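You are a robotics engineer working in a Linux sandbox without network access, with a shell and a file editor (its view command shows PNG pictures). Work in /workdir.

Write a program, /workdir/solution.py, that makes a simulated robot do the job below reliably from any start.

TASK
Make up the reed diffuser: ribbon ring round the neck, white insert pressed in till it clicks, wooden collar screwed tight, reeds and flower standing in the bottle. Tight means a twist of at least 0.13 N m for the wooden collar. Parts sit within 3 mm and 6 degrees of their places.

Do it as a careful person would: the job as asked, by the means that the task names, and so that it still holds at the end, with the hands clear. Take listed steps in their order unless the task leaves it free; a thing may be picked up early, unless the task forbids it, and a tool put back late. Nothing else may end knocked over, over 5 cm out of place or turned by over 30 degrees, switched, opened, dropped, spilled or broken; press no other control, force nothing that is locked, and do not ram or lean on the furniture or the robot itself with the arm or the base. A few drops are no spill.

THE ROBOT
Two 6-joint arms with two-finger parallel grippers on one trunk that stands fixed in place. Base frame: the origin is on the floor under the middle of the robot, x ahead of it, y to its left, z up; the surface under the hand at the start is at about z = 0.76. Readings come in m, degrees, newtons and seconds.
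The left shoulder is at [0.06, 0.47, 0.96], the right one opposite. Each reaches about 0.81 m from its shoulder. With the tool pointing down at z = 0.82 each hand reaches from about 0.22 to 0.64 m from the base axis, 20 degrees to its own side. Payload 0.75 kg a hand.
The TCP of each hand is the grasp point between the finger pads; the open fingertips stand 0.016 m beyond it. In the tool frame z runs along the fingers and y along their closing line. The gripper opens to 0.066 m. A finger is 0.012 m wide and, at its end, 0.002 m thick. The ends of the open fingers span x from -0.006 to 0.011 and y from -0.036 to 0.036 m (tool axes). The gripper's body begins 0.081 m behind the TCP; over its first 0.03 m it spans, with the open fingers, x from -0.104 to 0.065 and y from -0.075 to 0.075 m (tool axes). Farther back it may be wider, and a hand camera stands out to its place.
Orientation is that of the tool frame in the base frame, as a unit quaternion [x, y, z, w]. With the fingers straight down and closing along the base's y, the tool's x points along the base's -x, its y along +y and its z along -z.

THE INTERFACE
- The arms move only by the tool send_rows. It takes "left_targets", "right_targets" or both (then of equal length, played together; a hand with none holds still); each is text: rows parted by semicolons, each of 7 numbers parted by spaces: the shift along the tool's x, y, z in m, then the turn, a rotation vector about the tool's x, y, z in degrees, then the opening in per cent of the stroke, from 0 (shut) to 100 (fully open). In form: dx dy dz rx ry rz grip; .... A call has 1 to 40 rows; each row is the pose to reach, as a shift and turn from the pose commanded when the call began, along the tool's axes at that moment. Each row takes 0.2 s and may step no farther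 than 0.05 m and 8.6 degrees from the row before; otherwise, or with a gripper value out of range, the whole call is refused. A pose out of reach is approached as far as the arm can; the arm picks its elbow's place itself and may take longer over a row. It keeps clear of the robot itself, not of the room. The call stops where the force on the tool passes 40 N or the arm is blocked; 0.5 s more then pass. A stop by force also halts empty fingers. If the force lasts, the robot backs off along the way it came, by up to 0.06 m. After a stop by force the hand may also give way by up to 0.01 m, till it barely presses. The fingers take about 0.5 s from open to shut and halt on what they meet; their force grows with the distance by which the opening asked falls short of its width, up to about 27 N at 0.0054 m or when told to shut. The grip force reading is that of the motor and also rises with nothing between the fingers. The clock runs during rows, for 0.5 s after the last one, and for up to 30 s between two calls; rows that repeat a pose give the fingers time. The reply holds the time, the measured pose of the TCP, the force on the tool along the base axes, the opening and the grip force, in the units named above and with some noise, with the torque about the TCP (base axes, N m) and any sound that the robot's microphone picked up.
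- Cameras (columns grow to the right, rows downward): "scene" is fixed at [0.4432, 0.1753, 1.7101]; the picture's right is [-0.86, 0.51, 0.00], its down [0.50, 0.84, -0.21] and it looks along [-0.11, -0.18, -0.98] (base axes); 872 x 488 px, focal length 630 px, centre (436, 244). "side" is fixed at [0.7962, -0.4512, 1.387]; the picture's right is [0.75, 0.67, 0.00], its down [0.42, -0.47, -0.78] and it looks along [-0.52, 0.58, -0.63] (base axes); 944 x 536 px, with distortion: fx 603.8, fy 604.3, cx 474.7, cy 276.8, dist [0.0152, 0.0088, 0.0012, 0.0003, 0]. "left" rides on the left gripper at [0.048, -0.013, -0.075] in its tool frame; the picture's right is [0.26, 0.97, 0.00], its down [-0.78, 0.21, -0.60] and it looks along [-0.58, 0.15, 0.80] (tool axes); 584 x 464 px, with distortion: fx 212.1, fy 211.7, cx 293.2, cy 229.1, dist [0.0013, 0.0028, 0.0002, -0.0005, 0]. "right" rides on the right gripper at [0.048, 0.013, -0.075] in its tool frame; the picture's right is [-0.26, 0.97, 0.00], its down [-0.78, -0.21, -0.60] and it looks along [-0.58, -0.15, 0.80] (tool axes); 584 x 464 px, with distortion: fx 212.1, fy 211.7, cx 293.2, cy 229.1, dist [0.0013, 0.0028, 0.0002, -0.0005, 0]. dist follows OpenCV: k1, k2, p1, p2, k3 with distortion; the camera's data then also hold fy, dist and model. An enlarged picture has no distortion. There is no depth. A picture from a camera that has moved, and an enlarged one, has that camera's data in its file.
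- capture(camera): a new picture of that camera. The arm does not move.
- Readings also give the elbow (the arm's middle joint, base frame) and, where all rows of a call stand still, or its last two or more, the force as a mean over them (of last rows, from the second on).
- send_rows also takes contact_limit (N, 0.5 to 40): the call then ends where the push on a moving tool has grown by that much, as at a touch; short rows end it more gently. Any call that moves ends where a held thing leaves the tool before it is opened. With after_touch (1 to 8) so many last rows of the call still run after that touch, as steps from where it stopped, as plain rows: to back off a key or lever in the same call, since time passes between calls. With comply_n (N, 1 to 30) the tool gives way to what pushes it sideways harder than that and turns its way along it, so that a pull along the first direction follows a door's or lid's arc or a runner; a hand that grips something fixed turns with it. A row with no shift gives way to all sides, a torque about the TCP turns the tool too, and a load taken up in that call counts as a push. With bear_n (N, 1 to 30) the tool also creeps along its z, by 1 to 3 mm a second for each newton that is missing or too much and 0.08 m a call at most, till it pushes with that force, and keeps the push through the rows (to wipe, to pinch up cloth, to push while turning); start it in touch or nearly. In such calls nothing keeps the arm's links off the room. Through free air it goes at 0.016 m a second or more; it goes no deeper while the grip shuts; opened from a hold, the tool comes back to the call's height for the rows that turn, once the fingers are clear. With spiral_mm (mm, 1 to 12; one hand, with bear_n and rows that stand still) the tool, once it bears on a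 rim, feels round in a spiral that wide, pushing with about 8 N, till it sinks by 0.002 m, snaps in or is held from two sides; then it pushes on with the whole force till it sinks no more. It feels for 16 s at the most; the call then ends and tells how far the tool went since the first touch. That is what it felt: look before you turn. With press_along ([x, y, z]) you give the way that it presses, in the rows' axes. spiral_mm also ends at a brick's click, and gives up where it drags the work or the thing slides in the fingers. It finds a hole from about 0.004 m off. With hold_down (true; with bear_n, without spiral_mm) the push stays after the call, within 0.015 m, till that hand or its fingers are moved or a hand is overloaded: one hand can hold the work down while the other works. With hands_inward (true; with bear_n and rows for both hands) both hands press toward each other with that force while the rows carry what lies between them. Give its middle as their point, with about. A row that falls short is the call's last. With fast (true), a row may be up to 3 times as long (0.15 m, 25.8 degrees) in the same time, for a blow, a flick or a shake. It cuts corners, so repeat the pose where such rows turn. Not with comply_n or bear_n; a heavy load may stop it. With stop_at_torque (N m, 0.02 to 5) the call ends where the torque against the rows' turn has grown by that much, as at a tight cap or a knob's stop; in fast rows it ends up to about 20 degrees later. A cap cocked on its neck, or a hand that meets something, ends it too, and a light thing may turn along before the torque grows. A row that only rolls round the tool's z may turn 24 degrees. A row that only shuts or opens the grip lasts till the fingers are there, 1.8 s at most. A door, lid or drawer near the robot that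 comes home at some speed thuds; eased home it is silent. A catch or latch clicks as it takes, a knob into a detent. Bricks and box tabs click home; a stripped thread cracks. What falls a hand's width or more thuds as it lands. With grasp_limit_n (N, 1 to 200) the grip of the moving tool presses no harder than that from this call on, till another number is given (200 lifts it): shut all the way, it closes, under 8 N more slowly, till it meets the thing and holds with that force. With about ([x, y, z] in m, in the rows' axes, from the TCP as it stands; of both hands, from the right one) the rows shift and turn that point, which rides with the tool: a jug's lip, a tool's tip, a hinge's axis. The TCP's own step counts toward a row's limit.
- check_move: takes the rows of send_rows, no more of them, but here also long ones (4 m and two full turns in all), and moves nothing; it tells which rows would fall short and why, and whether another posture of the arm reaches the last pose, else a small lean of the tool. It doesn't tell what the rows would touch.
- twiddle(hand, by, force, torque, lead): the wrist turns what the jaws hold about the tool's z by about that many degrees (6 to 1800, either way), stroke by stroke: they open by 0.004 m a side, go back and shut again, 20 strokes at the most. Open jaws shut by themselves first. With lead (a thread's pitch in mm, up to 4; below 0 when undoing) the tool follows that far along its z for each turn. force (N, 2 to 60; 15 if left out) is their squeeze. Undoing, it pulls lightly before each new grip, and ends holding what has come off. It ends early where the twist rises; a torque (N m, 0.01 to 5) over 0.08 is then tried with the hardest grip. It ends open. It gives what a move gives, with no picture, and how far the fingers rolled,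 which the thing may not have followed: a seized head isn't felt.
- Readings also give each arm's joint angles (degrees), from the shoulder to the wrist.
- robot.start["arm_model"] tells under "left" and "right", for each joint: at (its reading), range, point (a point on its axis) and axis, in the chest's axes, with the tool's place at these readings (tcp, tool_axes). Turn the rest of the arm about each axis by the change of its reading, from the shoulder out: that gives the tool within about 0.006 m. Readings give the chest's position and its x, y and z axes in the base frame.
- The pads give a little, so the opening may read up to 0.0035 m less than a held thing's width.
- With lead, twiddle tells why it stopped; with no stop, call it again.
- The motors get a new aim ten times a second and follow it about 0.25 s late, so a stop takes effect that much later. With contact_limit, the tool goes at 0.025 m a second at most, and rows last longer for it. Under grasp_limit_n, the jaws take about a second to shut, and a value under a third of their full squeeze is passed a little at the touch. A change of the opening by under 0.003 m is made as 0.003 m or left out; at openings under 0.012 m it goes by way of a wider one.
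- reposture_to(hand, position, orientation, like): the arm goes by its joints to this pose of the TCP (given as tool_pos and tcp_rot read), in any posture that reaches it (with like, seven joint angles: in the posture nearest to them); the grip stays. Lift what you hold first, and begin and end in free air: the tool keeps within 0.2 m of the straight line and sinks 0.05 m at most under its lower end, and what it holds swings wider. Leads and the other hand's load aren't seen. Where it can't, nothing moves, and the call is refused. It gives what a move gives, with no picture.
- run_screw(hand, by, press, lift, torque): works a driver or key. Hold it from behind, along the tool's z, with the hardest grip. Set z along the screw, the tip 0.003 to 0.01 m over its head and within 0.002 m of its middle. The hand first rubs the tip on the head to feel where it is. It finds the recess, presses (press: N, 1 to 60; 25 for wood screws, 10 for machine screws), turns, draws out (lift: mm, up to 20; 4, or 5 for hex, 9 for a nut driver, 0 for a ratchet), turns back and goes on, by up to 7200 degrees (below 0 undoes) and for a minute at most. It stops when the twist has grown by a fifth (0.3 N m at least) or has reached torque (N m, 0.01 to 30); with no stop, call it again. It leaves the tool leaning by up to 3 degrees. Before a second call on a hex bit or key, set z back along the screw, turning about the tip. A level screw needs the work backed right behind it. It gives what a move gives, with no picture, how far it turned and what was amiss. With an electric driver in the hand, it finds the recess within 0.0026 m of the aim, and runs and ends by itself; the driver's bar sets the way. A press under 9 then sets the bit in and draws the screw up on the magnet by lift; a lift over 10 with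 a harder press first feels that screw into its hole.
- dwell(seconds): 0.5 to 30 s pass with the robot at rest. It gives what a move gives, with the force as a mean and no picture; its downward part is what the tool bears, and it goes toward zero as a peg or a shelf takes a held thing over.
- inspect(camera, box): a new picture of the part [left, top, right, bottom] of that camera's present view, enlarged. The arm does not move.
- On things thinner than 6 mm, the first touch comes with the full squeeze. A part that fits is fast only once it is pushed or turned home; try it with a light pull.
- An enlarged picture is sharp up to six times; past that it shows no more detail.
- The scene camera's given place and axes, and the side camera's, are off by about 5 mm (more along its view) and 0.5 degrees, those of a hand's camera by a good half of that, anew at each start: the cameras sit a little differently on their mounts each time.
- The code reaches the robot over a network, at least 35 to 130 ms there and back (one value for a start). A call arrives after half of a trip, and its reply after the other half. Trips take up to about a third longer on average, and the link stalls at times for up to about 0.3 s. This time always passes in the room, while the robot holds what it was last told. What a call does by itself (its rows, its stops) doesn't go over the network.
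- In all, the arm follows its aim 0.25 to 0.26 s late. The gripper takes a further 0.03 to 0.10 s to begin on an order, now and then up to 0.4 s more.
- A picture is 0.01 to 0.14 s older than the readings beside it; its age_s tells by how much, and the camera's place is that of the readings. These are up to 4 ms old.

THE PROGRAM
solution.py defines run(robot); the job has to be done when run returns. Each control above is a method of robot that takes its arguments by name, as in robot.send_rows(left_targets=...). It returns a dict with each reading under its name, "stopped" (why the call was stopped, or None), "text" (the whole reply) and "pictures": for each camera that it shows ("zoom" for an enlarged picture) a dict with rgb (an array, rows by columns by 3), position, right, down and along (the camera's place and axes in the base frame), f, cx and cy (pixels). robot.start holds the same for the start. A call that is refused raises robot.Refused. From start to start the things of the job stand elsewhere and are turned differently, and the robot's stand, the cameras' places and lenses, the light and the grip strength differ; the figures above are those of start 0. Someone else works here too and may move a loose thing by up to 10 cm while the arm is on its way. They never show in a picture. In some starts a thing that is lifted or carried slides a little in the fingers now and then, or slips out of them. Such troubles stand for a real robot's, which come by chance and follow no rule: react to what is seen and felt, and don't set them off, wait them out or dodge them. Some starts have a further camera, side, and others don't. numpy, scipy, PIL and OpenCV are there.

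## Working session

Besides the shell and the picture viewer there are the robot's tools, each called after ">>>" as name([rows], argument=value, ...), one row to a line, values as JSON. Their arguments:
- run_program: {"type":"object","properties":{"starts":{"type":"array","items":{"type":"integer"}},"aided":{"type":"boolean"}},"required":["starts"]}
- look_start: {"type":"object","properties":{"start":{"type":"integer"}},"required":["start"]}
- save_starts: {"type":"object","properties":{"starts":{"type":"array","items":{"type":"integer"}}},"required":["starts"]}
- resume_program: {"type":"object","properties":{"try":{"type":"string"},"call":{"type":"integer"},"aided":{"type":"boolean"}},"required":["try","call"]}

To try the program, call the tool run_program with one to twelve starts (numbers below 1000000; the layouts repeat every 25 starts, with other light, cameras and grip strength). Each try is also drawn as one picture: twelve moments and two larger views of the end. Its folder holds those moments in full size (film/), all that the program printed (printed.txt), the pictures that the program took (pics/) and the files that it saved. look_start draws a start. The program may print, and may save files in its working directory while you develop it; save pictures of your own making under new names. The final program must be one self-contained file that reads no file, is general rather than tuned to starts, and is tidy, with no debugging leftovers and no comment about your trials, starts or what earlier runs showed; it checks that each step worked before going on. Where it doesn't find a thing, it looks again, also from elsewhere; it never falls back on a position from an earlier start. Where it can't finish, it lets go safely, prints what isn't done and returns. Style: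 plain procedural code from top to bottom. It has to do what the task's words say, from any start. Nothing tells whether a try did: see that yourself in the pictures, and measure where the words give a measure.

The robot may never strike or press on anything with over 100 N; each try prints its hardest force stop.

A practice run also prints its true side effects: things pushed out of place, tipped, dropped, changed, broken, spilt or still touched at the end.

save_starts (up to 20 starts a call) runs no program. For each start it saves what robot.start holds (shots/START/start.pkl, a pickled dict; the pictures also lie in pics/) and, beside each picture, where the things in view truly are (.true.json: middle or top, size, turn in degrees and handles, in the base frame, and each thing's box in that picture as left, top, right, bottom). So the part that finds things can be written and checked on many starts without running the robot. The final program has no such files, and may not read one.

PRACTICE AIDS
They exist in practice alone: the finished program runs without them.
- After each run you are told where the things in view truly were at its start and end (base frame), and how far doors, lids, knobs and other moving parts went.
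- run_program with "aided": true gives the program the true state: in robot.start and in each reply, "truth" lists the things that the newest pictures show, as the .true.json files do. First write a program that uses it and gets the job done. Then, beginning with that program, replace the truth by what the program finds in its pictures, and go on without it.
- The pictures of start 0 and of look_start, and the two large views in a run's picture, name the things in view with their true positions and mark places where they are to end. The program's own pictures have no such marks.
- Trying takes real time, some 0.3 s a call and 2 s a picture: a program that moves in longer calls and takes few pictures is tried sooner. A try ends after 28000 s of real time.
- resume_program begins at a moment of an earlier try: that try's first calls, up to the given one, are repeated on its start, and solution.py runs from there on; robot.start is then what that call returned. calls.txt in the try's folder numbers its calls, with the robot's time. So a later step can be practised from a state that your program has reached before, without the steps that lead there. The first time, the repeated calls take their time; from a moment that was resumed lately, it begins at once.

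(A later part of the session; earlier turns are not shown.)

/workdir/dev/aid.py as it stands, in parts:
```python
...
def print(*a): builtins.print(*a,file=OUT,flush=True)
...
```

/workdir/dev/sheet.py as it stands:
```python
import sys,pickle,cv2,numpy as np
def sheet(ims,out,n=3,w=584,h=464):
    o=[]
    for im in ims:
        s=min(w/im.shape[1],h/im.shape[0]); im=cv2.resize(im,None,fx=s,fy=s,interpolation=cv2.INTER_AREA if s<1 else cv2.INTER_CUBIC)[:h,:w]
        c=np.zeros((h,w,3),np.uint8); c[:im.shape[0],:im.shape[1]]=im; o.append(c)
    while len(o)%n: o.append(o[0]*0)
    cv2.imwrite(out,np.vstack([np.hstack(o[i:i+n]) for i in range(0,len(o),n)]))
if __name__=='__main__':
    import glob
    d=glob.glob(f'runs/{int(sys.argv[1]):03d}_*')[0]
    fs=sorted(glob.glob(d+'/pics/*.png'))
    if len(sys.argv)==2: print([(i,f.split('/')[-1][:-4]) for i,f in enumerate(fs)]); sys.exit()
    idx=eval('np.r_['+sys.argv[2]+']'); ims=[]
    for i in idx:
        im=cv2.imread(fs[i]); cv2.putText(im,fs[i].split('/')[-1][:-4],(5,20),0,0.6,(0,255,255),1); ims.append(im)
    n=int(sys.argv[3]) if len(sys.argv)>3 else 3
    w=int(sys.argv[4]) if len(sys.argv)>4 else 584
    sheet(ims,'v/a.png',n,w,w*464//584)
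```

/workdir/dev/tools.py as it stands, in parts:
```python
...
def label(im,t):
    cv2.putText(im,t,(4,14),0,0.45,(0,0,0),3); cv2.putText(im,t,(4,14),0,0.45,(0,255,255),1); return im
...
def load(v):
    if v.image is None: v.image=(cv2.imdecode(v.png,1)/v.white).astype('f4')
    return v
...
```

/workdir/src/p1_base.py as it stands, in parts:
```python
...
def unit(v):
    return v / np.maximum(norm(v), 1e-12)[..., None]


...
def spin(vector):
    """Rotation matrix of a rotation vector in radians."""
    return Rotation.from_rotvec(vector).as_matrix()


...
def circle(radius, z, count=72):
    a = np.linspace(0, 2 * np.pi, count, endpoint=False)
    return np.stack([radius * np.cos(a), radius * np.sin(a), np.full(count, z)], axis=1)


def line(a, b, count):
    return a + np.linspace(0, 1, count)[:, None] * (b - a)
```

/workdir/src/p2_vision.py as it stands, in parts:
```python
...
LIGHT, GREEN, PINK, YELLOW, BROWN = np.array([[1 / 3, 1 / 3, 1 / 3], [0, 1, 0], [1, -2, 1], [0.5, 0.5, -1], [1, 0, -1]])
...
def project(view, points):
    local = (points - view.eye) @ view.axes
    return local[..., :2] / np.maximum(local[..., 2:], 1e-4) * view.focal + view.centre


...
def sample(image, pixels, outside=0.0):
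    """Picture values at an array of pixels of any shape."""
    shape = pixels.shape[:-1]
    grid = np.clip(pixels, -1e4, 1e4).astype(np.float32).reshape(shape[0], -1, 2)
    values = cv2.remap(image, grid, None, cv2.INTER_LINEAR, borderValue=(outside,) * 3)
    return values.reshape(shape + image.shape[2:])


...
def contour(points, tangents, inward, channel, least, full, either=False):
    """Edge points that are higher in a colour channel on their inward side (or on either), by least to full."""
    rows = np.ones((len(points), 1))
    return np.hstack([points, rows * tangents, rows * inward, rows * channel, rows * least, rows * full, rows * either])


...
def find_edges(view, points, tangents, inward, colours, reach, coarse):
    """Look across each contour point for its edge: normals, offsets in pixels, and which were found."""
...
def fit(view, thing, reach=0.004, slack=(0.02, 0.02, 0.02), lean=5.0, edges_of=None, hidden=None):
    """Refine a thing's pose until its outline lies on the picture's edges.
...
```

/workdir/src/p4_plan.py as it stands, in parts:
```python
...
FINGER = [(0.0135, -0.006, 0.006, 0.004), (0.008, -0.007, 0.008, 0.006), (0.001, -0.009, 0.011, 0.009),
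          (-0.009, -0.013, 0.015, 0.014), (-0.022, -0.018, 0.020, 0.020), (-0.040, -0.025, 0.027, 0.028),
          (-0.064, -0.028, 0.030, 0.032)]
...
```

```bash
cd /workdir && cat src/p1_base.py && cat src/p2_vision.py
```

```text
"""Make up the reed diffuser: ribbon ring, insert, collar, reeds and flower.

The scene camera maps the table, the hand cameras calibrate the arms and measure every
grasp and every fit, and each step is checked in pictures before the next one begins.
Lengths are in metres, angles in degrees, all in the base frame unless a name says otherwise.
"""
from types import SimpleNamespace as Record

import cv2
import numpy as np
from scipy.ndimage import gaussian_filter1d
from scipy.optimize import least_squares
from scipy.spatial.transform import Rotation

X, Z = np.eye(3)[[0, 2]]
TABLE = 0.76

# Round parts as stacks of cylinders (radius, bottom, top), and the radii of their holes.
SHOULDER, MOUTH = 0.092, 0.118
STACK = {
    "ring": [(0.020, 0.0, 0.009)],
    "insert": [(0.0096, 0.0, 0.0004), (0.01003, 0.0004, 0.0105), (0.0126, 0.0105, 0.0109),
               (0.01296, 0.0109, 0.0122), (0.0125, 0.0122, 0.0127)],
    "collar": [(0.0195, 0.0, 0.024)],
    "bottle": [(0.0236, 0.001, 0.045), (0.024, 0.045, 0.089), (0.0215, 0.089, SHOULDER), (0.0128, SHOULDER, MOUTH)],
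}
SEAT = {"ring": 0.0915, "insert": 0.1078, "collar": 0.104, "reeds": 0.0, "flower": 0.004}
HOLE = {"ring": 0.0144, "insert": 0.007, "collar": 0.009}
BOW = np.array([[x, y, 0.0045] for x in np.arange(-0.018, 0.019, 0.003) for y in (-0.023, -0.025)])
BLOCK = np.array([0.110, 0.090, 0.034])
REED_HOLES = [np.array([x, y, 0.0]) for x in (-0.038, 0.038) for y in (-0.026, 0.026)]
REED, STEM, HEAD = 0.190, 0.200, 0.036


# ---------------------------------------------------------------- geometry

def norm(v):
    return np.linalg.norm(v, axis=-1)


def unit(v):
    return v / np.maximum(norm(v), 1e-12)[..., None]


def angle_between(a, b):
    return np.degrees(np.arccos(np.clip(np.sum(unit(a) * unit(b), axis=-1), -1, 1)))


def turn(axis, degrees):
    """Rotation matrices about the x, y or z axis (0, 1, 2), one for each angle."""
    a = np.radians(degrees)
    i, j = (axis + 1) % 3, (axis + 2) % 3
    m = np.zeros(np.shape(a) + (3, 3))
    m[..., axis, axis] = 1
    m[..., i, i] = m[..., j, j] = np.cos(a)
    m[..., j, i] = np.sin(a)
    m[..., i, j] = -m[..., j, i]
    return m


def spin(vector):
    """Rotation matrix of a rotation vector in radians."""
    return Rotation.from_rotvec(vector).as_matrix()


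def swing(a, b):
    """The smallest rotation that takes direction a to direction b."""
    return spin(unit(np.cross(a, b)) * np.radians(angle_between(a, b)))


def heading(v):
    return np.degrees(np.arctan2(v[..., 1], v[..., 0]))


def circle(radius, z, count=72):
    a = np.linspace(0, 2 * np.pi, count, endpoint=False)
    return np.stack([radius * np.cos(a), radius * np.sin(a), np.full(count, z)], axis=1)


def line(a, b, count):
    return a + np.linspace(0, 1, count)[:, None] * (b - a)


# ---------------------------------------------------------------- pictures

# Colour channels, on pictures scaled so that the cloth is (1, 1, 1).
LIGHT, GREEN, PINK, YELLOW, BROWN = np.array([[1 / 3, 1 / 3, 1 / 3], [0, 1, 0], [1, -2, 1], [0.5, 0.5, -1], [1, 0, -1]])


def make_view(picture, eye, axes, white=None):
    """A distortion-free picture, balanced on the cloth, with the camera's place and axes."""
    rgb = picture["rgb"].astype(np.float32)
    focal = np.array([picture["f"], picture.get("fy", picture["f"])])
    centre = np.array([picture["cx"], picture["cy"]]) - 0.5
    if "dist" in picture:
        matrix = np.array([[focal[0], 0, centre[0]], [0, focal[1], centre[1]], [0, 0, 1]])
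        rgb = cv2.undistort(rgb, matrix, np.asarray(picture["dist"], float))
    if white is None:
        pixels = rgb[::3, ::3].reshape(-1, 3)
        blue = pixels[:, 2]
        white = np.median(pixels[blue >= 0.7 * np.percentile(blue, 95)], axis=0)
    return Record(image=rgb / white.astype(np.float32), white=white, eye=eye, axes=axes,
                  focal=focal, centre=centre, size=np.array(rgb.shape[1::-1]))


def project(view, points):
    local = (points - view.eye) @ view.axes
    return local[..., :2] / np.maximum(local[..., 2:], 1e-4) * view.focal + view.centre


def ray(view, pixels):
    flat = (pixels - view.centre) / view.focal
    return unit(np.concatenate([flat, np.ones_like(flat[..., :1])], axis=-1) @ view.axes.T)


def in_view(view, pixels, border=2):
    return np.all((pixels >= border) & (pixels <= view.size - 1 - border), axis=-1)


def behind(eye, points, screens):
    """Whether beads lie between the eye and each point."""
    sight, centres = points - eye, screens[:, :3] - eye
    depth = unit(sight) @ centres.T
    hit = (norm(centres) ** 2 - depth ** 2 < screens[:, 3] ** 2) & (depth > 0) & (depth < norm(sight)[:, None] + 0.002)
    return hit.any(axis=1)


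def sample(image, pixels, outside=0.0):
    """Picture values at an array of pixels of any shape."""
    shape = pixels.shape[:-1]
    grid = np.clip(pixels, -1e4, 1e4).astype(np.float32).reshape(shape[0], -1, 2)
    values = cv2.remap(image, grid, None, cv2.INTER_LINEAR, borderValue=(outside,) * 3)
    return values.reshape(shape + image.shape[2:])


def ramp(value, low, high):
    return np.clip((value - low) / (high - low), 0, 1).astype(np.float32)


def colour_masks(image):
    """How much each pixel looks like each material, from 0 to 1."""
    log = np.log(np.maximum(image, 0) + 0.03)
    red, yellow = log[..., 0] - log[..., 1], log[..., 1] - log[..., 2]
    light = image.mean(axis=-1)
    lit = ramp(light, 0.10, 0.16)
    return Record(
        light=light,
        ribbon=ramp(red - yellow, 1.0, 1.5) * lit,
        liquid=ramp(red - yellow, 0.25, 0.4) * ramp(red - yellow, 1.5, 1.1) * ramp(yellow, 0.12, 0.04) * lit,
        pine=ramp(yellow, 0.10, 0.2) * ramp(light, 0.42, 0.55) * ramp(red - yellow, 0.1, 0.0),
        tan=ramp(yellow, 0.07, 0.16) * ramp(light, 0.42, 0.55) * ramp(red - yellow, 0.15, 0.05),
        cream=ramp(yellow, 0.02, 0.05) * ramp(yellow, 0.2, 0.14) * ramp(light, 0.6, 0.8),
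        walnut=ramp(red + yellow, 0.15, 0.3) * ramp(yellow, -0.02, 0.06) * ramp(light, 0.62, 0.5),
        cloth=ramp(np.hypot(red, yellow), 0.2, 0.12) * ramp(light, 0.4, 0.55),
        dark=ramp(light, 0.65, 0.4))


# ---------------------------------------------------------------- finding things roughly

GRID = 0.0015


def table_grid(low=(0.12, -0.48), high=(0.72, 0.48)):
    x, y = np.meshgrid(np.arange(low[0], high[0], GRID), np.arange(low[1], high[1], GRID), indexing="ij")
    return np.stack([x, y, np.zeros_like(x)], axis=-1)


def level_masks(view, grid, z):
    """The colour masks of a view, laid out on the level plane at height z."""
    return colour_masks(sample(view.image, project(view, grid + z * Z), outside=0.0))


def kernel_points(reach):
    steps = np.arange(-round(reach / GRID), round(reach / GRID) + 1) * GRID
    return np.stack(np.meshgrid(steps, steps, indexing="ij"), axis=-1)


def mean_under(mask, kernel):
    kernel = kernel.astype(np.float32)
    return cv2.filter2D(mask, -1, kernel / kernel.sum(), borderType=cv2.BORDER_CONSTANT)


def band(mask, inner, outer):
    """Mean of a mask over the annulus round each place."""
    radius = norm(kernel_points(outer))
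    return mean_under(mask, (radius >= inner) & (radius <= outer))


def peaks(score, least, count):
    """Indices of the best separate maxima of a score map."""
    score, found = score.copy(), []
    while len(found) < count and score.max() > least:
        i, j = np.unravel_index(np.argmax(score), score.shape)
        found.append((i, j))
        score[max(i - 12, 0):i + 13, max(j - 12, 0):j + 13] = -1
    return found


def spot(view, name, grid, base=TABLE):
    """Likely poses of a thing that stands on the plane at height base, best first."""
    yaw = np.zeros(grid.shape[:2])
    if name == "ring":
        m = level_masks(view, grid, base + 0.005).ribbon
        score = band(m, 0.015, 0.0195) - band(m, 0, 0.008) - band(m, 0.028, 0.034)
    elif name == "insert":
        m = level_masks(view, grid, base + 0.013)
        rim = np.maximum(band(m.light, 0.008, 0.012), 0.1)
        score = band(m.cloth, 0.008, 0.012) ** 2 * band(m.cloth, 0.017, 0.024) \
            * ramp(band(m.light, 0, 0.005) / rim, 0.9, 0.45) * ramp(band(m.light, 0.017, 0.024) / rim, 1.35, 1.05)
    elif name == "collar":
        m = level_masks(view, grid, base + 0.024)
        score = band(m.pine, 0.011, 0.018) * band(m.dark, 0, 0.007) - band(m.pine, 0.032, 0.038)
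    elif name == "bottle":
        masks = [level_masks(view, grid, base + z).liquid for z in (0.02, 0.04, 0.06)]
        score = np.mean([band(m, 0, 0.018) - band(m, 0.034, 0.044) for m in masks], axis=0)
    else:
        m = level_masks(view, grid, base + 0.8 * BLOCK[2])
        yaws, scores = np.arange(0, 180, 7.5), []
        for a in yaws:
            beyond = np.max(np.abs(kernel_points(0.095) @ turn(2, a)[:2, :2]) - BLOCK[:2] / 2, axis=-1)
            scores.append(mean_under(m.walnut, beyond < 0) * mean_under(m.cloth, (beyond > 0.004) & (beyond < 0.016)))
        score, yaw = np.max(scores, axis=0), yaws[np.argmax(scores, axis=0)]
    return [Record(name=name, place=grid[k] + base * Z, axes=turn(2, yaw[k]), score=float(score[k]))
            for k in peaks(score, 0.2, 3)]


# ---------------------------------------------------------------- fitting outlines

def crosses(eye, points, cylinders, reach):
    """Whether the sight lines to the points, up to reach times as far, pass through a cylinder."""
    d = points - eye
    a, b = np.maximum(np.sum(d[:, :2] ** 2, axis=1), 1e-12), d[:, :2] @ eye[:2]
    dz = np.where(np.abs(d[:, 2]) < 1e-9, 1e-9, d[:, 2])
    hit = np.zeros(len(points), bool)
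    for radius, bottom, top in cylinders:
        root = b * b - a * (eye[:2] @ eye[:2] - (radius - 3e-5) ** 2)
        half = np.sqrt(np.maximum(root, 0))
        t0, t1 = (bottom + 3e-5 - eye[2]) / dz, (top - 3e-5 - eye[2]) / dz
        enter = np.maximum((-b - half) / a, np.minimum(t0, t1))
        leave = np.minimum(np.minimum((half - b) / a, np.maximum(t0, t1)), reach)
        hit |= (root > 0) & (enter < leave) & (leave > 0)
    return hit


def contour(points, tangents, inward, channel, least, full, either=False):
    """Edge points that are higher in a colour channel on their inward side (or on either), by least to full."""
    rows = np.ones((len(points), 1))
    return np.hstack([points, rows * tangents, rows * inward, rows * channel, rows * least, rows * full, rows * either])


def round_edge(points, sign, *colour):
    out = unit(points * [1, 1, 0])
    return contour(points, np.cross(Z, out), -sign * out, *colour)


def silhouette(eye, cylinders, *colour):
    """The outline of a stack of cylinders against what lies behind it."""
    parts = []
    for radius, bottom, top in cylinders:
        for z in (bottom, top):
            rim = circle(radius, z, 96)
            rim = rim[~crosses(eye, rim, cylinders, np.inf)]
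            parts.append(round_edge(rim, 1, *colour))
        if norm(eye[:2]) > radius * 1.02:
            spread = np.degrees(np.arccos(radius / norm(eye[:2])))
            for side in (-1, 1):
                out = turn(2, heading(eye) + side * spread)[:, 0]
                count = max(int((top - bottom) / 0.002), 3)
                edge = line(radius * out + bottom * Z, radius * out + top * Z, count)[1:-1]
                parts.append(contour(edge[~crosses(eye, edge, cylinders, np.inf)], Z, -out, *colour))
    return np.vstack(parts)


def near_side(eye, rim, least=0.0):
    return rim[unit(rim[:, :2]) @ unit(eye[:2]) > least]


def through(eye, rim, z, radius):
    """The points of a rim whose sight lines pass inside the circle of that radius at height z."""
    t = (z - eye[2]) / (rim[:, 2:] - eye[2])
    return rim[norm((eye + t * (rim - eye))[:, :2]) < radius]


def outline(name, eye):
    """The edges of a thing that show from an eye, both in the thing's own frame."""
    if name == "block":
        return block_outline(eye)
    stack, top = STACK[name], STACK[name][-1][2]
    if name == "bottle":
        edges = silhouette(eye, stack, -GREEN, 0.025, 0.10)
        return edges[(edges[:, 2] < SHOULDER + 1e-4) | (edges[:, 2] > MOUTH - 1e-4)]
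    hole = HOLE[name]
    if name == "ring":
        upper, lower = circle(hole, top - 0.001), circle(hole, 0.001)
        inner = np.vstack([through(eye, upper, 0.001, hole), through(eye, lower, top - 0.001, hole)])
        return np.vstack([silhouette(eye, stack, PINK, 0.08, 0.14), round_edge(inner, -1, PINK, 0.08, 0.14)])
    if name == "collar":
        mouth = circle(hole, top - 0.0015)
        mouth = through(eye, mouth, top, hole + 0.0015)
        return np.vstack([silhouette(eye, stack, YELLOW, 0.04, 0.2), round_edge(mouth, -1, LIGHT, 0.1, 0.6, True)])
    mouth = near_side(eye, through(eye, circle(hole, top - 0.001), top, hole + 0.001), -0.2)
    return np.vstack([round_edge(circle(0.0128, top, 96), 1, LIGHT, 0.03, 0.6), round_edge(mouth, -1, LIGHT, 0.1, 0.8)])


def shaded_outline(name, eye):
    """The edges of the white insert in the shade of a hand, where it may be lighter or darker than what is behind."""
    colour, hole = (GREEN, 0.04, 0.25, True), HOLE[name]
    upper, lower = circle(hole, 0.0117, 96), circle(hole, 0.0, 96)
    inner = np.vstack([through(eye, upper, 0.0, hole), through(eye, lower, 0.0117, hole)])
    return np.vstack([silhouette(eye, STACK[name], *colour), round_edge(inner, -1, *colour)])


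def rim_outline(name, eye):
    """The bottle's body and the whole rim of its mouth, which shows from close by."""
    body = outline(name, eye)
    return np.vstack([body[body[:, 2] < SHOULDER + 1e-4], round_edge(circle(0.0128, MOUTH, 120), 1, GREEN, 0.03, 0.15, True)])


def block_outline(eye):
    half, middle, parts = BLOCK / 2, BLOCK[2] / 2 * Z, []
    for k in range(3):
        i, j = (k + 1) % 3, (k + 2) % 3
        for si in (-1, 1):
            for sj in (-1, 1):
                offset = si * half[i] * np.eye(3)[i] + sj * half[j] * np.eye(3)[j]
                facing = (eye - middle - offset)[[i, j]] * [si, sj] > 0
                if facing[0] != facing[1]:
                    extent = 0.92 * half[k] * np.eye(3)[k]
                    edge = line(middle + offset - extent, middle + offset + extent, int(BLOCK[k] / 0.003))
                    parts.append(contour(edge, np.eye(3)[k], -unit(offset), BROWN, 0.04, 0.2))
    return np.vstack(parts)


def find_edges(view, points, tangents, inward, colours, reach, coarse):
    """Look across each contour point for its edge: normals, offsets in pixels, and which were found."""
    pixels = project(view, points)
    tangent = unit(project(view, points + 1e-4 * tangents) - pixels)
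    normal = tangent[:, ::-1] * [1, -1]
    normal *= np.sign(np.sum(normal * (project(view, points + 1e-4 * inward) - pixels), axis=1))[:, None]
    steps = np.arange(-reach - 4, reach + 4.01, 0.5)
    strip = pixels[:, None, None] + steps[:, None, None] * normal[:, None, None] \
        + np.array([-1.0, 0, 1])[:, None] * tangent[:, None, None]
    rgb = sample(view.image, strip).mean(axis=2)
    value = np.einsum("nsc,nc->ns", rgb, colours[:, :3])
    least, full, either = colours[:, 3], colours[:, 4:5], colours[:, 5:] > 0
    if coarse:
        value = np.where(either, value, np.minimum(value, value.min(axis=1, keepdims=True) + 1.5 * full))
    slope = gaussian_filter1d(value, 1.8, axis=1, order=1) * 6
    slope = np.where(either, np.abs(slope), slope)
    crest = (slope >= np.roll(slope, 1, axis=1)) & (slope >= np.roll(slope, -1, axis=1)) & (np.abs(steps) <= reach)
    merit = crest * np.minimum(slope, full) * np.exp(-0.5 * (steps / reach) ** 2)
    best, rows = np.clip(np.argmax(merit, axis=1), 7, len(steps) - 8), np.arange(len(points))
    a, b, c = slope[rows, best - 1], slope[rows, best], slope[rows, best + 1]
    offset = steps[best] + 0.25 * np.clip((c - a) / np.maximum(2 * b - a - c, 1e-9), -1, 1)
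    light = rgb.mean(axis=2)
    black = (light < 0.33) & (np.ptp(rgb, axis=2) < 0.08)
    brighter = colours[:, :3].sum(axis=1)
    hidden = np.where(brighter < -0.5, light[rows, best - 7] < 0.45,
                      black[rows, best - 7] & (brighter < 0.5) | black[rows, best + 7] & (colours[:, 0] > 0))
    usable = in_view(view, pixels, 5) & ~hidden
    return normal, offset, usable & crest[rows, best] & (b > 0.6 * least), usable


def fit(view, thing, reach=0.004, slack=(0.02, 0.02, 0.02), lean=5.0, edges_of=None, hidden=None):
    """Refine a thing's pose until its outline lies on the picture's edges.

    The pose may move by about slack and lean. The result tells which share of the visible
    outline was matched, and how sharply the picture fixes the pose.
    """
    place, axes = thing.place.copy(), thing.axes.copy()
    prior = np.diag(1 / np.r_[slack, np.radians([lean, lean, 10.0 if thing.name == "block" else 0.01])] ** 2)
    result = Record(**{**vars(thing), "match": 0.0, "count": 0})
    for share in (1, 1, 0.6, 0.35, 0.2, 0, 0):
        edges = (edges_of or outline)(thing.name, (view.eye - place) @ axes)
        points = place + edges[:, :3] @ axes.T
        if hidden is not None:
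            keep = ~hidden(points)
            edges, points = edges[keep], points[keep]
        if len(points) < 12:
            return result
        scale = view.focal[0] / np.median(norm(points - view.eye))
        width = max(round(share * reach * scale), 2)
        normal, offset, found, usable = find_edges(
            view, points, edges[:, 3:6] @ axes.T, edges[:, 6:9] @ axes.T, edges[:, 9:], width, share > 0.3)
        if found.sum() < 12:
            return result
        pixels = project(view, points)
        moves = [np.broadcast_to(e, points.shape) for e in np.eye(3)] + [np.cross(e, points - place) for e in axes.T]
        jacobian = np.stack([np.sum((project(view, points + 1e-5 * m) - pixels) * normal, axis=1) for m in moves], 1) / 1e-5
        gone = np.r_[place - thing.place, Rotation.from_matrix(thing.axes.T @ axes).as_rotvec()]
        step = np.zeros(6)
        for spread in np.array([1, 0.6, 0.4, 0.25, 0.25]) * max(width, 2.5):
            weight = found / (1 + ((offset - jacobian @ step) / spread) ** 2) ** 2 / max(1.5, width / 2) ** 2
            sharp = jacobian.T @ (weight[:, None] * jacobian)
            step = np.linalg.solve(sharp + prior, jacobian.T @ (weight * offset) - prior @ gone)
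        place, axes = place + step[:3], axes @ spin(step[3:])
    good = found & (np.abs(offset - jacobian @ step) < max(1.0, 0.00025 * scale))
    vars(result).update(place=place, axes=axes, match=good.sum() / max(usable.sum(), 0.5 * len(points)),
                        count=int(good.sum()), sharp=sharp)
    result.debug = (pixels, pixels + offset[:, None] * normal, good, usable, edges)  #DBG
    return result
```

```bash
cd /workdir && sed -n 322,348p src/p3_arm.py; sed -n 1,34p src/p5_map.py; sed -n 1,40p src/p4_plan.py; cat dev/tools.py
```

```text
    """Turn the tool about one of its points and shift that sideways, with the waist and the wrist. Its height follows."""
    joints, used = exact_joints(arm), 0.1 * np.eye(6)[[0, 3, 4, 5]]
    moves = (point_at(arm, joints + used, point) - point_at(arm, joints, point))[:, :2]
    turns = Rotation.from_matrix(links(arm, joints + used)[3] @ links(arm, joints)[3].T).as_rotvec()
    weights = np.array([1, 1, 0.03, 0.03, 0.01])
    change = np.linalg.lstsq((np.c_[moves, turns] * weights).T, np.r_[shift[:2], rotation] * weights, rcond=None)[0] @ used
    follow(cell, arm, list(line(arm.aim, arm.aim + change, 6)[1:]))


def advance(cell, arm, point, place, axes):
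    """Bring a point of the tool straight to a place, in short steps that each make up for the last one's miss."""
    for stop in list(line(point_now(arm, point), place, 7)[1:]) + [place]:
        change = joints_for(arm, stop - axes @ point, axes) - exact_joints(arm)
        if not np.all(np.abs(change) < 15):
            raise RuntimeError(f"the {arm.side} hand can't reach far enough")
        follow(cell, arm, list(line(arm.aim, arm.aim + change, 3)[1:]))
        dbg("   advance", np.round((point_now(arm, point) - stop) * 1000, 1), np.round(Rotation.from_matrix(tool_pose(arm)[1] @ axes.T).as_rotvec(degrees=True), 1))  #DBG


def raised(arm, joints, height):
    """The posture in which the shoulder alone has lifted the TCP by a height."""
    return landing(arm, joints, 0 * Z, links(arm, joints)[2][2] + height)


def lift(cell, arm, height):
    joints = exact_joints(arm)
    shift_joints(cell, arm, raised(arm, joints, height + 0.015) - joints, 0.6)


# ---------------------------------------------------------------- looking, and calibrating by what is seen

SCENE_ERRORS = np.array([0.005, 0.005, 0.008, 0.008, 0.008, 0.008])
GOOD_MATCH = {"ring": 0.6, "insert": 0.75, "collar": 0.7, "bottle": 0.5, "block": 0.65}
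LANDMARKS = ("ring", "insert", "collar", "bottle")


def scene_pose(cell, errors):
    eye, axes = camera_frame(cell.cameras["scene"])
    return eye + errors[:3], spin(errors[3:]) @ axes


def lens(cell, arm, pose=None):
    """The geometry of a hand's camera, or with no arm the scene camera's, without a picture."""
    picture = cell.cameras[arm.side if arm else "scene"]
    eye, axes = camera_on_tool(arm, *(pose or tool_pose(arm)), arm.errors) if arm else scene_pose(cell, cell.scene_errors)
    return Record(eye=eye, axes=axes, focal=np.full(2, picture["f"]), centre=np.array([picture["cx"], picture["cy"]]),
                  size=np.array(picture["rgb"].shape[1::-1]))


def look(cell, arm=None, points=None, spare=0.0):
    """A view from a hand's camera or the scene camera, enlarged to show some points if they are given."""
    camera, wide = arm.side if arm else "scene", lens(cell, arm)
    box = None
    if points is not None:
        points = np.atleast_2d(points)
        pixels = np.clip(project(wide, points), 0, wide.size)
        half = np.ptp(pixels, axis=0) / 2 + spare * wide.focal / norm(points - wide.eye).min()
        half = wide.size * np.clip(np.max(half / wide.size), 1 / 12, 0.5)
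        middle = np.clip((pixels.min(axis=0) + pixels.max(axis=0)) / 2, half, wide.size - half)
        box = [int(round(value)) for value in np.r_[middle - half, middle + half]] if half[0] < 0.45 * wide.size[0] else None
    if box:


# ---------------------------------------------------------------- keeping clear

# Everything is modelled as beads: rows of x, y, z and radius.
BENCH_FRONT, BENCH_TOP = 0.185, 0.84


def beads(points, radius):
    points = np.atleast_2d(points)
    return np.c_[points, np.broadcast_to(radius, len(points))]


def box_beads(low, high, radius):
    inset = 0.75 * radius
    spans = [np.linspace(a + inset, b - inset, int((b - a - 2 * inset) / (1.4 * radius)) + 2) for a, b in zip(low, high)]
    return beads(np.stack(np.meshgrid(*spans), axis=-1).reshape(-1, 3), radius)


def placed(shape, place, axes):
    return np.c_[place + shape[:, :3] @ axes.T, shape[:, 3]]


GRIPPER_BODY = np.vstack([
    box_beads([-0.033, -0.075, -0.122], [0.029, 0.075, -0.083], 0.016),
    beads([[x, y, z] for x, z in ((-0.100, -0.115), (-0.076, -0.127), (-0.050, -0.124)) for y in (-0.009, 0.009)], 0.017),
    beads([[0.053, y, -0.084] for y in (-0.013, 0.013)], 0.013),
    beads(line(-0.145 * Z, -0.205 * Z, 3), 0.042)])
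# A finger's sections along the tool's z: z, least and most x, thickness.
FINGER = [(0.0135, -0.006, 0.006, 0.004), (0.008, -0.007, 0.008, 0.006), (0.001, -0.009, 0.011, 0.009),
          (-0.009, -0.013, 0.015, 0.014), (-0.022, -0.018, 0.020, 0.020), (-0.040, -0.025, 0.027, 0.028),
          (-0.064, -0.028, 0.030, 0.032)]
SHAPES = {
    "ring": np.vstack([beads(circle(0.017, 0.0045, 14), 0.005), beads(BOW[1::4], 0.006)]),
    "insert": np.vstack([beads(circle(0.008, 0.008, 8), 0.006), beads(circle(0.006, 0.005, 6), 0.006)]),
    "collar": np.vstack([beads(circle(0.013, z, 10), 0.008) for z in (0.006, 0.018)]),
    "bottle": np.vstack([beads(line(0.018 * Z, 0.076 * Z, 6), 0.0255), beads(line(0.095 * Z, 0.110 * Z, 3), 0.015)]),
    "neck": beads(line(0.095 * Z, 0.112 * Z, 4), 0.0135),
    "block": box_beads(-BLOCK / 2 * [1, 1, 0], BLOCK * [0.5, 0.5, 1], 0.015),
    "reed": beads(line(0 * Z, REED * Z, 22), 0.003),
import pickle, json, glob, sys, os
sys.path.insert(0,'/workdir/dev')
from sheet import sheet
for f in sorted(glob.glob('/workdir/src/p*.py')): exec(compile(open(f).read(),f,'exec'))
np.set_printoptions(precision=4,suppress=True,linewidth=200)
NAMES={'ring':'ribbon ring','insert':'neck insert','collar':'wooden collar','bottle':'diffuser bottle','block':'reed block','flower':'wood flower'}
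def rawview(p,white=None): return make_view(p,np.array(p['position']),np.c_[p['right'],p['down'],p['along']],white)
def loadpic(f):
    f=f.replace('.png','')
    p={k:(np.array(v) if isinstance(v,list) else v) for k,v in json.load(open(f+'.json')).items()}; p['rgb']=cv2.imread(f+'.png')[:,:,::-1]; return p
def start_truth(s):
    T={}
    for f in glob.glob(f'/workdir/shots/{s%25}/pics/*.true.json'):
        for t in json.load(open(f))['things']:
            for k,n in NAMES.items():
                if t['name']==n: T[k]=t
    return T
def draw(view,fits,scale=1,crop=False):
    im=np.clip(view.image[:,:,::-1]*190,0,255).astype('u1')
    if crop:
        P=np.vstack([f.debug[0] for f in fits if hasattr(f,'debug')] or [view.size[None]/2]); P=np.clip(P,0,view.size-1)
        c=(P.min(0)+P.max(0))/2; r=max(np.ptp(P,axis=0).max()*0.6,15); scale=crop/2/r; o=c-r
    else: o=np.zeros(2)
    im=cv2.warpAffine(im,np.array([[scale,0,-o[0]*scale],[0,scale,-o[1]*scale]]),(crop,crop) if crop else tuple((view.size*scale).astype(int)),flags=cv2.INTER_CUBIC)
    for f in fits:
        if not hasattr(f,'debug'): continue
        for a,b,g,u in zip(*f.debug[:4]):
            cv2.circle(im,tuple(np.round(np.clip((a-o)*scale,-1e4,1e4)*16).astype(int)),18,(0,255,0) if g else (0,0,255) if u else (255,0,0),-1,cv2.LINE_AA,4)
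    return im
def label(im,t):
    cv2.putText(im,t,(4,14),0,0.45,(0,0,0),3); cv2.putText(im,t,(4,14),0,0.45,(0,255,255),1); return im
def rundir(n): return glob.glob(f'/workdir/runs/{int(n):03d}_*')[0] if '_' not in str(n) else f'/workdir/runs/{n}'
def views(n):
    out=[]
    for k,v in enumerate(pickle.load(open(rundir(n)+'/views.pkl','rb'))):
        v=Record(**v); v.png=v.image; v.k=k; v.fits=[Record(**f) for f in v.fits]; v.things={a:Record(**t) for a,t in v.things.items()}; v.image=None; out.append(v)
    return out
def load(v):
    if v.image is None: v.image=(cv2.imdecode(v.png,1)/v.white).astype('f4')
    return v
def lastfits(v): return list({f.name:f for f in v.fits}.values())
def truth_cell(s):
    st=pickle.load(open(f'/workdir/shots/{s}/start.pkl','rb')); cell=make_cell(Record(start=st)); T=start_truth(s)
    for k,t in T.items():
        c=np.array(t['centre'])
        if k=='flower':
            d=turn(2,t['yaw']-90)@turn(1,t['tilt']-90)@X; cell.things[k]=Record(name=k,place=c-0.118*d,axes=swing(Z,d))
        else: set_thing(cell,Record(name=k,place=np.r_[c[:2],TABLE],axes=turn(2,t['yaw']),full=[0,1,2]))
    for f in glob.glob(f'/workdir/shots/{s}/pics/*.true.json'):
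        for t in json.load(open(f))['things']:
            if t['name'].endswith('gift bow'): cell.things['bag']=Record(name='bag',place=np.array([t['centre'][0]+0.03,t['centre'][1],TABLE]),axes=np.eye(3))
    for a in cell.arms: a.aim=a.joints=rest_posture(a)
    return cell
def dbg_trace(*a): pass
def dbg(*a): pass
```

```bash
cd /workdir && cat > v/t10.py <<'E'
exec(open('/workdir/dev/tools.py').read())
D=pickle.load(open('/workdir/v/tips.pkl','rb'))
T=[]
for d in [x for x in D if x['n'] in ('076_start30',)]:
    im=np.max(d['imgs'],axis=0).astype('f4'); v=Record(eye=d['mount'][0],axes=d['mount'][1],focal=d['focal'],centre=d['centre'])
    print(d['n'],d['side'],len(d['imgs']),d['opening'],np.round(d['errors'][11:14]*1000,1),np.round(d['errors'][14:]*57.3,2),np.round(d['mount'][0]*1000,1))
    c=project(v,np.array([0,0,0.0]))+[0,20]; k=4
    w=cv2.warpAffine(np.clip(im**0.6*200,0,255).astype('u1'),np.array([[k,0,520-c[0]*k],[0,k,220-c[1]*k]],float),(1040,440),flags=cv2.INTER_CUBIC); w=cv2.cvtColor(w,cv2.COLOR_GRAY2BGR)
    for s in (-1,1):
        P=project(v,np.array([[x,s*y,0.016] for x in (-0.006,0.006) for y in (0.033,0.035)]+[[x,s*0.033,z] for z,a,b,t in FINGER[:5] for x in (a,b)]+[[b,s*(0.033+t),z] for z,a,b,t in FINGER[:5]]))
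        for i,p in enumerate(P): cv2.circle(w,tuple(np.round((p-c)*k+[520,220]).astype(int)),2,(0,0,255) if i<4 else (0,255,0) if i<14 else (255,128,0),-1)
    T.append(label(w,d['n'][4:]+d['side']))
cv2.imwrite('/workdir/v/a.png',np.vstack(T))
E
python v/t10.py
```

```text
076_start30 left 7 0.066 [-1.3  0.5 -0. ] [ 0.1  -0.05  0.02] [ 47.5 -12.7 -74.9]
076_start30 right 7 0.066 [ 1.4 -2.9  1.2] [-0.24  0.13  0.05] [ 47.6  13.3 -74.9]
```

View /workdir/v/a.png

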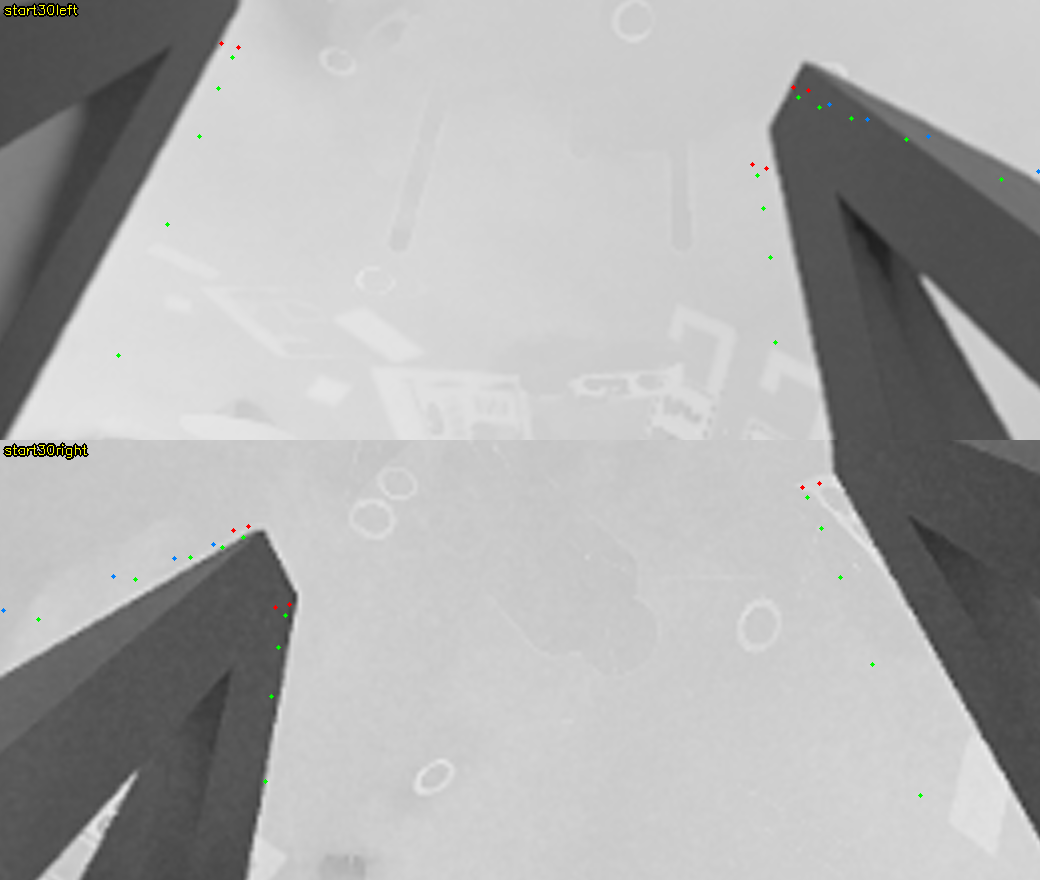

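```bash
cd /workdir && cat > v/t11.py <<'E'
exec(open('/workdir/dev/tools.py').read())
D=pickle.load(open('/workdir/v/tips.pkl','rb'))
# params: xa, xb, y, yb, slope a (dx/dz), slope b x, slope b y
def tips(p):
    xa,xb,y,yb,sa,sb,sy=p; parts=[]
    for s in (-1,1):
        A,B=np.array([xa,s*y,.016]),np.array([xb,s*y,.016]); Bo=np.array([xb,s*yb,.016])
        for a,b,inw,n in ((A+.001*X,B-.001*X,-Z,16),(A+np.array([-sa,0,-1])*.002,A+np.array([-sa,0,-1])*.025,X,16),(Bo+np.array([sb,s*sy,-1])*.002,Bo+np.array([sb,s*sy,-1])*.025,-X,16)):
            parts.append(contour(line(a,b,n),unit(b-a),inw,-LIGHT,0.15,0.5))
    return np.vstack(parts)
V=[]
for d in D:
    im=np.max(d['imgs'],axis=0).astype('f4'); V.append(Record(image=np.dstack([im]*3),eye=d['mount'][0],axes=d['mount'][1],focal=d['focal'],centre=d['centre'],size=np.array(im.shape[::-1])))
p=np.array([-.006,.006,.033,.034,.2,.3,.3])
pl=[0*Z]*len(V)
for it in range(5):
    obs=[]
    for i,v in enumerate(V):
        f=fit(v,Record(name='tips',place=pl[i],axes=np.eye(3)),reach=0.007 if it<2 else 0.003,lean=0.3,edges_of=lambda n,e:tips(p))
        pl[i]=f.place; v.f=f
        E=tips(p); pts=f.place+E[:,:3]@f.axes.T
        n,o,fo,us=find_edges(v,pts,E[:,3:6],E[:,6:9],E[:,9:],4,False)
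        obs.append((project(v,pts)+o[:,None]*n,n,fo))
    def res(x):
        q=x[:7]*[.001,.001,.001,.001,.1,.1,.1]; T=x[7:].reshape(-1,6); E=tips(q)[:,:3]; r=[]
        for v,t,(px,n,fo) in zip(V,T,obs):
            r.append(np.sum((project(v,t[:3]*.001+E@spin(t[3:]*.005).T)-px)*n,axis=1)*fo/0.3)
        return np.r_[np.concatenate(r),T[:,3:].ravel(),T[:,:3].ravel()/3,(q[2]-.033)/1e-6,(q[0]+q[1])/1e-6]
    x0=np.r_[p/[.001,.001,.001,.001,.1,.1,.1],np.c_[np.array(pl)*1000,np.zeros((len(V),3))].ravel()]
    from scipy.sparse import lil_matrix
    m=len(res(x0)); S=lil_matrix((m,len(x0)),dtype=int); S[:,:7]=1; N=len(V); k=96
    for i in range(N):
        S[i*k:(i+1)*k,7+6*i:13+6*i]=1; S[N*k+3*i:N*k+3*i+3,7+6*i:13+6*i]=1; S[N*k+3*N+3*i:N*k+3*N+3*i+3,7+6*i:13+6*i]=1
    r=least_squares(res,x0,jac_sparsity=S,loss='soft_l1',max_nfev=25,x_scale='jac')
    p=r.x[:7]*[.001,.001,.001,.001,.1,.1,.1]; T=r.x[7:].reshape(-1,6); pl=list(T[:,:3]*.001)
    print(it,p*[1000,1000,1000,1000,1,1,1],'rms px',np.sqrt(np.mean((r.fun[:N*k]*.3)**2)),'match',np.min([v.f.match for v in V]),np.mean([v.f.match for v in V]))
L=np.array([d['side']=='left' for d in D])
print('mean',T[L].mean(0),T[~L].mean(0),'sd',T.std(0))
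print(np.round((r.fun[:N*k]*.3).reshape(N,k)[L].mean(0).reshape(6,16)[:,::3],2))
# calibration's prediction of the tip's place in the nominal camera
P=np.array([0,0,.016]); C=np.array([d['mount'][0]+spin(d['errors'][14:17]).T@(P-d['mount'][0]-d['errors'][11:14])-P for d in D])*1000
M=np.array([t[:3]+spin(t[3:]*.005)@P*1000-P*1000 for t in T])
print('calib mean',C.mean(0),'sd',C.std(0),'diff mean L',(M-C)[L].mean(0),'R',(M-C)[~L].mean(0),'sd',(M-C).std(0))
for d,m,c in zip(D,M,C):
    if d['n'].startswith('076'): print(d['n'],d['side'],np.round(m,1),np.round(c,1),np.round(m-c,1))
pickle.dump((p,M,C),open('/workdir/v/tipfit.pkl','wb'))
E
time python v/t11.py
```

```text
0 [-5.3826  5.3827 32.9862 30.671   0.163   0.2569  0.246 ] rms px 0.38373320222251406 match 0.42696629213483145 0.5086244733146067
1 [-5.3823  5.3823 32.9917 31.0834  0.168   0.2572  0.2717] rms px 0.18950824802698918 match 0.3804347826086957 0.7955829046272023
2 [-5.2085  5.2085 33.     32.4533  0.1653  0.263   0.2552] rms px 0.17957980712062252 match 0.375 0.8667489058605462
3 [-5.1757  5.1758 33.     32.8563  0.1654  0.2613  0.2512] rms px 0.13567820706484643 match 0.375 0.9121786347517731
4 [-5.1606  5.1606 33.     33.0084  0.1654  0.2619  0.246 ] rms px 0.1284465956935362 match 0.375 0.9182942708333334
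mean [ 2.8246 -0.7166  1.3768 -5.824   0.1569 -1.1726] [ 3.093   0.6747 -0.2237  5.181   0.0371  1.3815] sd [2.7173 2.0897 4.1023 5.9909 1.3242 1.555 ]
[[ 0.04  0.04  0.03 -0.03 -0.03 -0.06]
 [ 0.16  0.11  0.03 -0.03 -0.12 -0.19]
 [-0.33  0.06  0.04  0.02 -0.03 -0.08]
 [ 0.03  0.05  0.02 -0.    0.   -0.05]
 [-0.06 -0.03  0.01 -0.01  0.03  0.07]
 [-0.18  0.02  0.03  0.03 -0.   -0.06]]
calib mean [-0.7217  0.0096  0.2427] sd [2.0276 1.8419 2.3966] diff mean L [ 3.4392 -0.0762  0.7895] R [ 3.94    0.0661 -0.1369] sd [1.6812 1.4594 3.3758]
076_start27 left [-8.   4.9 23.2] [ 0.1 -4.8 -2.7] [-8.1  9.7 25.9]
076_start27 right [ 1.4 -1.1  1.1] [-1.9 -1.1  0.5] [3.2 0.  0.7]
076_start28 left [2.  0.4 2.8] [-1.4  1.   1.9] [ 3.4 -0.6  0.9]
076_start28 right [ 8.5  1.9 -1.5] [ 3.2  1.2 -0.5] [ 5.4  0.7 -1. ]
076_start30 left [ 4.5 -0.6  0.4] [ 1.4 -0.4  0. ] [ 3.1 -0.2  0.4]
076_start30 right [ 1.9  3.2 -2.5] [-1.6  2.6 -1.3] [ 3.5  0.6 -1.2]
076_start31 left [ 7.9 -2.7 -7.7] [ 4.9 -1.8 -6.7] [ 3.  -0.9 -1. ]
076_start31 right [5.2 1.7 1.1] [1.2 1.1 0.8] [4.  0.6 0.4]
076_start34 left [0.6 1.3 5.9] [-2.6  0.7  5.7] [3.2 0.5 0.1]
076_start34 right [ 1.2 -0.7  4.9] [-3.  -0.5  3.6] [ 4.2 -0.2  1.2]
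076_start35 left [-2.4  2.3  7.9] [-4.1  2.2  5.5] [1.7 0.  2.4]
076_start35 right [ 7.2  1.3 -6.6] [ 2.8  2.2 -2.9] [ 4.4 -0.9 -3.8]
076_start36 left [ 1.8 -1.2  0.4] [-0.7 -0.6  0.5] [ 2.5 -0.6 -0.1]
076_start36 right [-2.3 -0.8 -0.1] [-5.1 -0.7 -0.9] [ 2.8 -0.1  0.7]
076_start37 left [3.6 1.3 2.5] [0.5 2.3 2. ] [ 3.  -0.9  0.5]
076_start37 right [1.2 3.8 0.2] [-2.5  3.4 -0.5] [3.7 0.4 0.7]
076_start40 left [ 0.9  3.6 -4.1] [-1.7  3.4 -2.7] [ 2.6  0.2 -1.4]
076_start40 right [ 0.6 -0.2  3.2] [-2.7 -1.2  3. ] [3.3 1.  0.1]
076_start42 left [ 5.1  0.9 -4. ] [ 1.5 -0.5  0.1] [ 3.6  1.4 -4.1]
076_start42 right [ 4.  -1.2  0.8] [-0.4 -0.6  0.3] [ 4.4 -0.6  0.5]
real	0m28.078s
user	0m23.403s
sys	0m0.587s
```

```bash
cd /workdir && cat > v/t11.py <<'E'
exec(open('/workdir/dev/tools.py').read())
from scipy.sparse import lil_matrix
D=pickle.load(open('/workdir/v/tips.pkl','rb'))
U=np.array([.001,.001,.001,.001,.1,.1,.1,.1,.001])
def tips(p):
    xa,xb,y,za,sa,sb,sy,say,zb=p; parts=[]
    for s in (-1,1):
        A,B=np.array([xa,s*y,za]),np.array([xb,s*y,zb])
        da,db=np.array([-sa,s*say,-1]),np.array([sb,s*sy,-1])
        for a,b,inw,n in ((A+(B-A)*.15,B-(B-A)*.15,-Z,16),(A+da*.003,A+da*.025,X,16),(B+db*.003,B+db*.025,-X,16)):
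            parts.append(contour(line(a,b,n),unit(b-a),inw,-LIGHT,0.15,0.5))
    return np.vstack(parts)
V=[]
for d in D:
    im=np.max(d['imgs'],axis=0).astype('f4'); V.append(Record(image=np.dstack([im]*3),eye=d['mount'][0],axes=d['mount'][1],focal=d['focal'],centre=d['centre'],size=np.array(im.shape[::-1])))
p=np.array([-.0016,.0088,.033,.016,.165,.26,.25,0,.016])
def coarse(v,E):
    g=np.arange(-.012,.0121,.002); S=np.stack(np.meshgrid(g,g,g*1.5),-1).reshape(-1,1,3)
    a=sample(v.image[...,0],project(v,S+E[:,:3]-.0015*E[:,6:9]))-sample(v.image[...,0],project(v,S+E[:,:3]+.0015*E[:,6:9]))
    return S[np.argmax(np.minimum(a,.4).mean(1)),0]
pl=[coarse(v,tips(p)) for v in V]
P=np.array([0,0,.016]); C=np.array([d['mount'][0]+spin(d['errors'][14:17]).T@(P-d['mount'][0]-d['errors'][11:14])-P for d in D])*1000
for it in range(3):
    obs=[]
    for i,v in enumerate(V):
        f=fit(v,Record(name='tips',place=pl[i],axes=np.eye(3)),reach=0.003,lean=0.3,edges_of=lambda n,e:tips(p))
        pl[i]=f.place; v.f=f
        E=tips(p); pts=f.place+E[:,:3]@f.axes.T
        n,o,fo,us=find_edges(v,pts,E[:,3:6],E[:,6:9],E[:,9:],4,False)
        obs.append((project(v,pts)+o[:,None]*n,n,fo))
    def res(x):
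        q=x[:9]*U; T=x[9:].reshape(-1,6); E=tips(q)[:,:3]; r=[]
        for v,t,(px,n,fo) in zip(V,T,obs):
            r.append(np.sum((project(v,t[:3]*.001+P+(E-P)@spin(t[3:]*.005).T)-px)*n,axis=1)*fo/0.3)
        return np.r_[np.concatenate(r),T[:,3:].ravel(),((T[:,:3]-C)/[1,1,2]).ravel()]
    x0=np.r_[p/U,np.c_[np.array(pl)*1000,np.zeros((len(V),3))].ravel()]
    m=len(res(x0)); S=lil_matrix((m,len(x0)),dtype=int); S[:,:9]=1; N=len(V); k=96
    for i in range(N):
        S[i*k:(i+1)*k,9+6*i:15+6*i]=1; S[N*k+3*i:N*k+3*i+3,9+6*i:15+6*i]=1; S[N*k+3*N+3*i:N*k+3*N+3*i+3,9+6*i:15+6*i]=1
    r=least_squares(res,x0,jac_sparsity=S,loss='soft_l1',max_nfev=40,x_scale='jac',tr_options=dict(atol=1e-10,btol=1e-10))
    p=r.x[:9]*U; T=r.x[9:].reshape(-1,6); pl=list(T[:,:3]*.001)
    print(it,p*[1000,1000,1000,1000,1,1,1,1,1000],'rms px',np.sqrt(np.mean((r.fun[:N*k]*.3)**2)),'match',np.min([v.f.match for v in V]),np.mean([v.f.match for v in V]))
L=np.array([d['side']=='left' for d in D])
print('mean',T[L].mean(0),T[~L].mean(0),'sd',T.std(0))
print(np.round((r.fun[:N*k]*.3).reshape(N,k)[L].mean(0).reshape(6,16)[:,::3],2))
M=T[:,:3]
print('calib mean',C.mean(0),'sd',C.std(0),'diff mean L',(M-C)[L].mean(0),'R',(M-C)[~L].mean(0),'sd',(M-C).std(0))
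for d,m,c in zip(D,M,C):
    if np.abs(m-c).max()>2 or d['n']=='076_start27': print(d['n'],d['side'],np.round(m,1),np.round(c,1),np.round(m-c,1))
pickle.dump((p,M,C),open('/workdir/v/tipfit.pkl','wb'))
E
time python v/t11.py
```

```text
0 [-0.3014  9.8816 32.4108 14.123   0.2871  0.2167  0.3904  0.0609 14.0548] rms px 0.09718854287821152 match 0.6770833333333334 0.93505859375
1 [-0.3448  9.865  32.4287 14.159   0.3151  0.2038  0.4321  0.0757 14.1142] rms px 0.09749072654970173 match 0.90625 0.9957682291666667
2 [-0.3519  9.8626 32.4311 14.1629  0.3169  0.2033  0.4335  0.0768 14.1234] rms px 0.09722839514641646 match 0.9479166666666666 0.998046875
mean [-0.6782 -0.5769  0.5648 -0.5479  0.1072  0.6296] [-0.7481  0.2351 -0.2012  0.3863 -0.116  -0.5071] sd [2.391  2.1566 2.9264 0.7693 0.4894 0.8719]
[[ 0.1   0.06  0.03 -0.06 -0.1  -0.13]
 [ 0.12  0.09  0.06  0.02 -0.05 -0.11]
 [ 0.09  0.08  0.05  0.02 -0.03 -0.07]
 [-0.01  0.01  0.    0.02  0.05  0.07]
 [-0.11 -0.06 -0.06 -0.03  0.01  0.  ]
 [-0.2  -0.07 -0.03 -0.01  0.    0.03]]
calib mean [-0.7217  0.0096  0.2427] sd [2.0276 1.8419 2.3966] diff mean L [-0.0773 -0.4021 -0.0133] R [ 0.0945  0.041  -0.1086] sd [0.763  0.8159 0.9859]
072_start39 left [ 0.2 -3.1 -4.9] [-1.  -1.  -4.6] [ 1.1 -2.  -0.3]
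076_start27 left [-1.1 -6.2 -3.3] [ 0.1 -4.8 -2.7] [-1.2 -1.5 -0.7]
076_start27 right [-2.4 -1.2  1.1] [-1.9 -1.1  0.5] [-0.6 -0.   0.6]
076_start35 left [-6.1  2.3  7.7] [-4.1  2.2  5.5] [-2.   0.1  2.2]
076_start35 right [ 3.2  1.3 -6.5] [ 2.8  2.2 -2.9] [ 0.4 -0.9 -3.6]
076_start42 left [ 1.3  1.  -4. ] [ 1.5 -0.5  0.1] [-0.2  1.5 -4. ]
real	0m26.139s
user	0m19.117s
sys	0m1.426s
```

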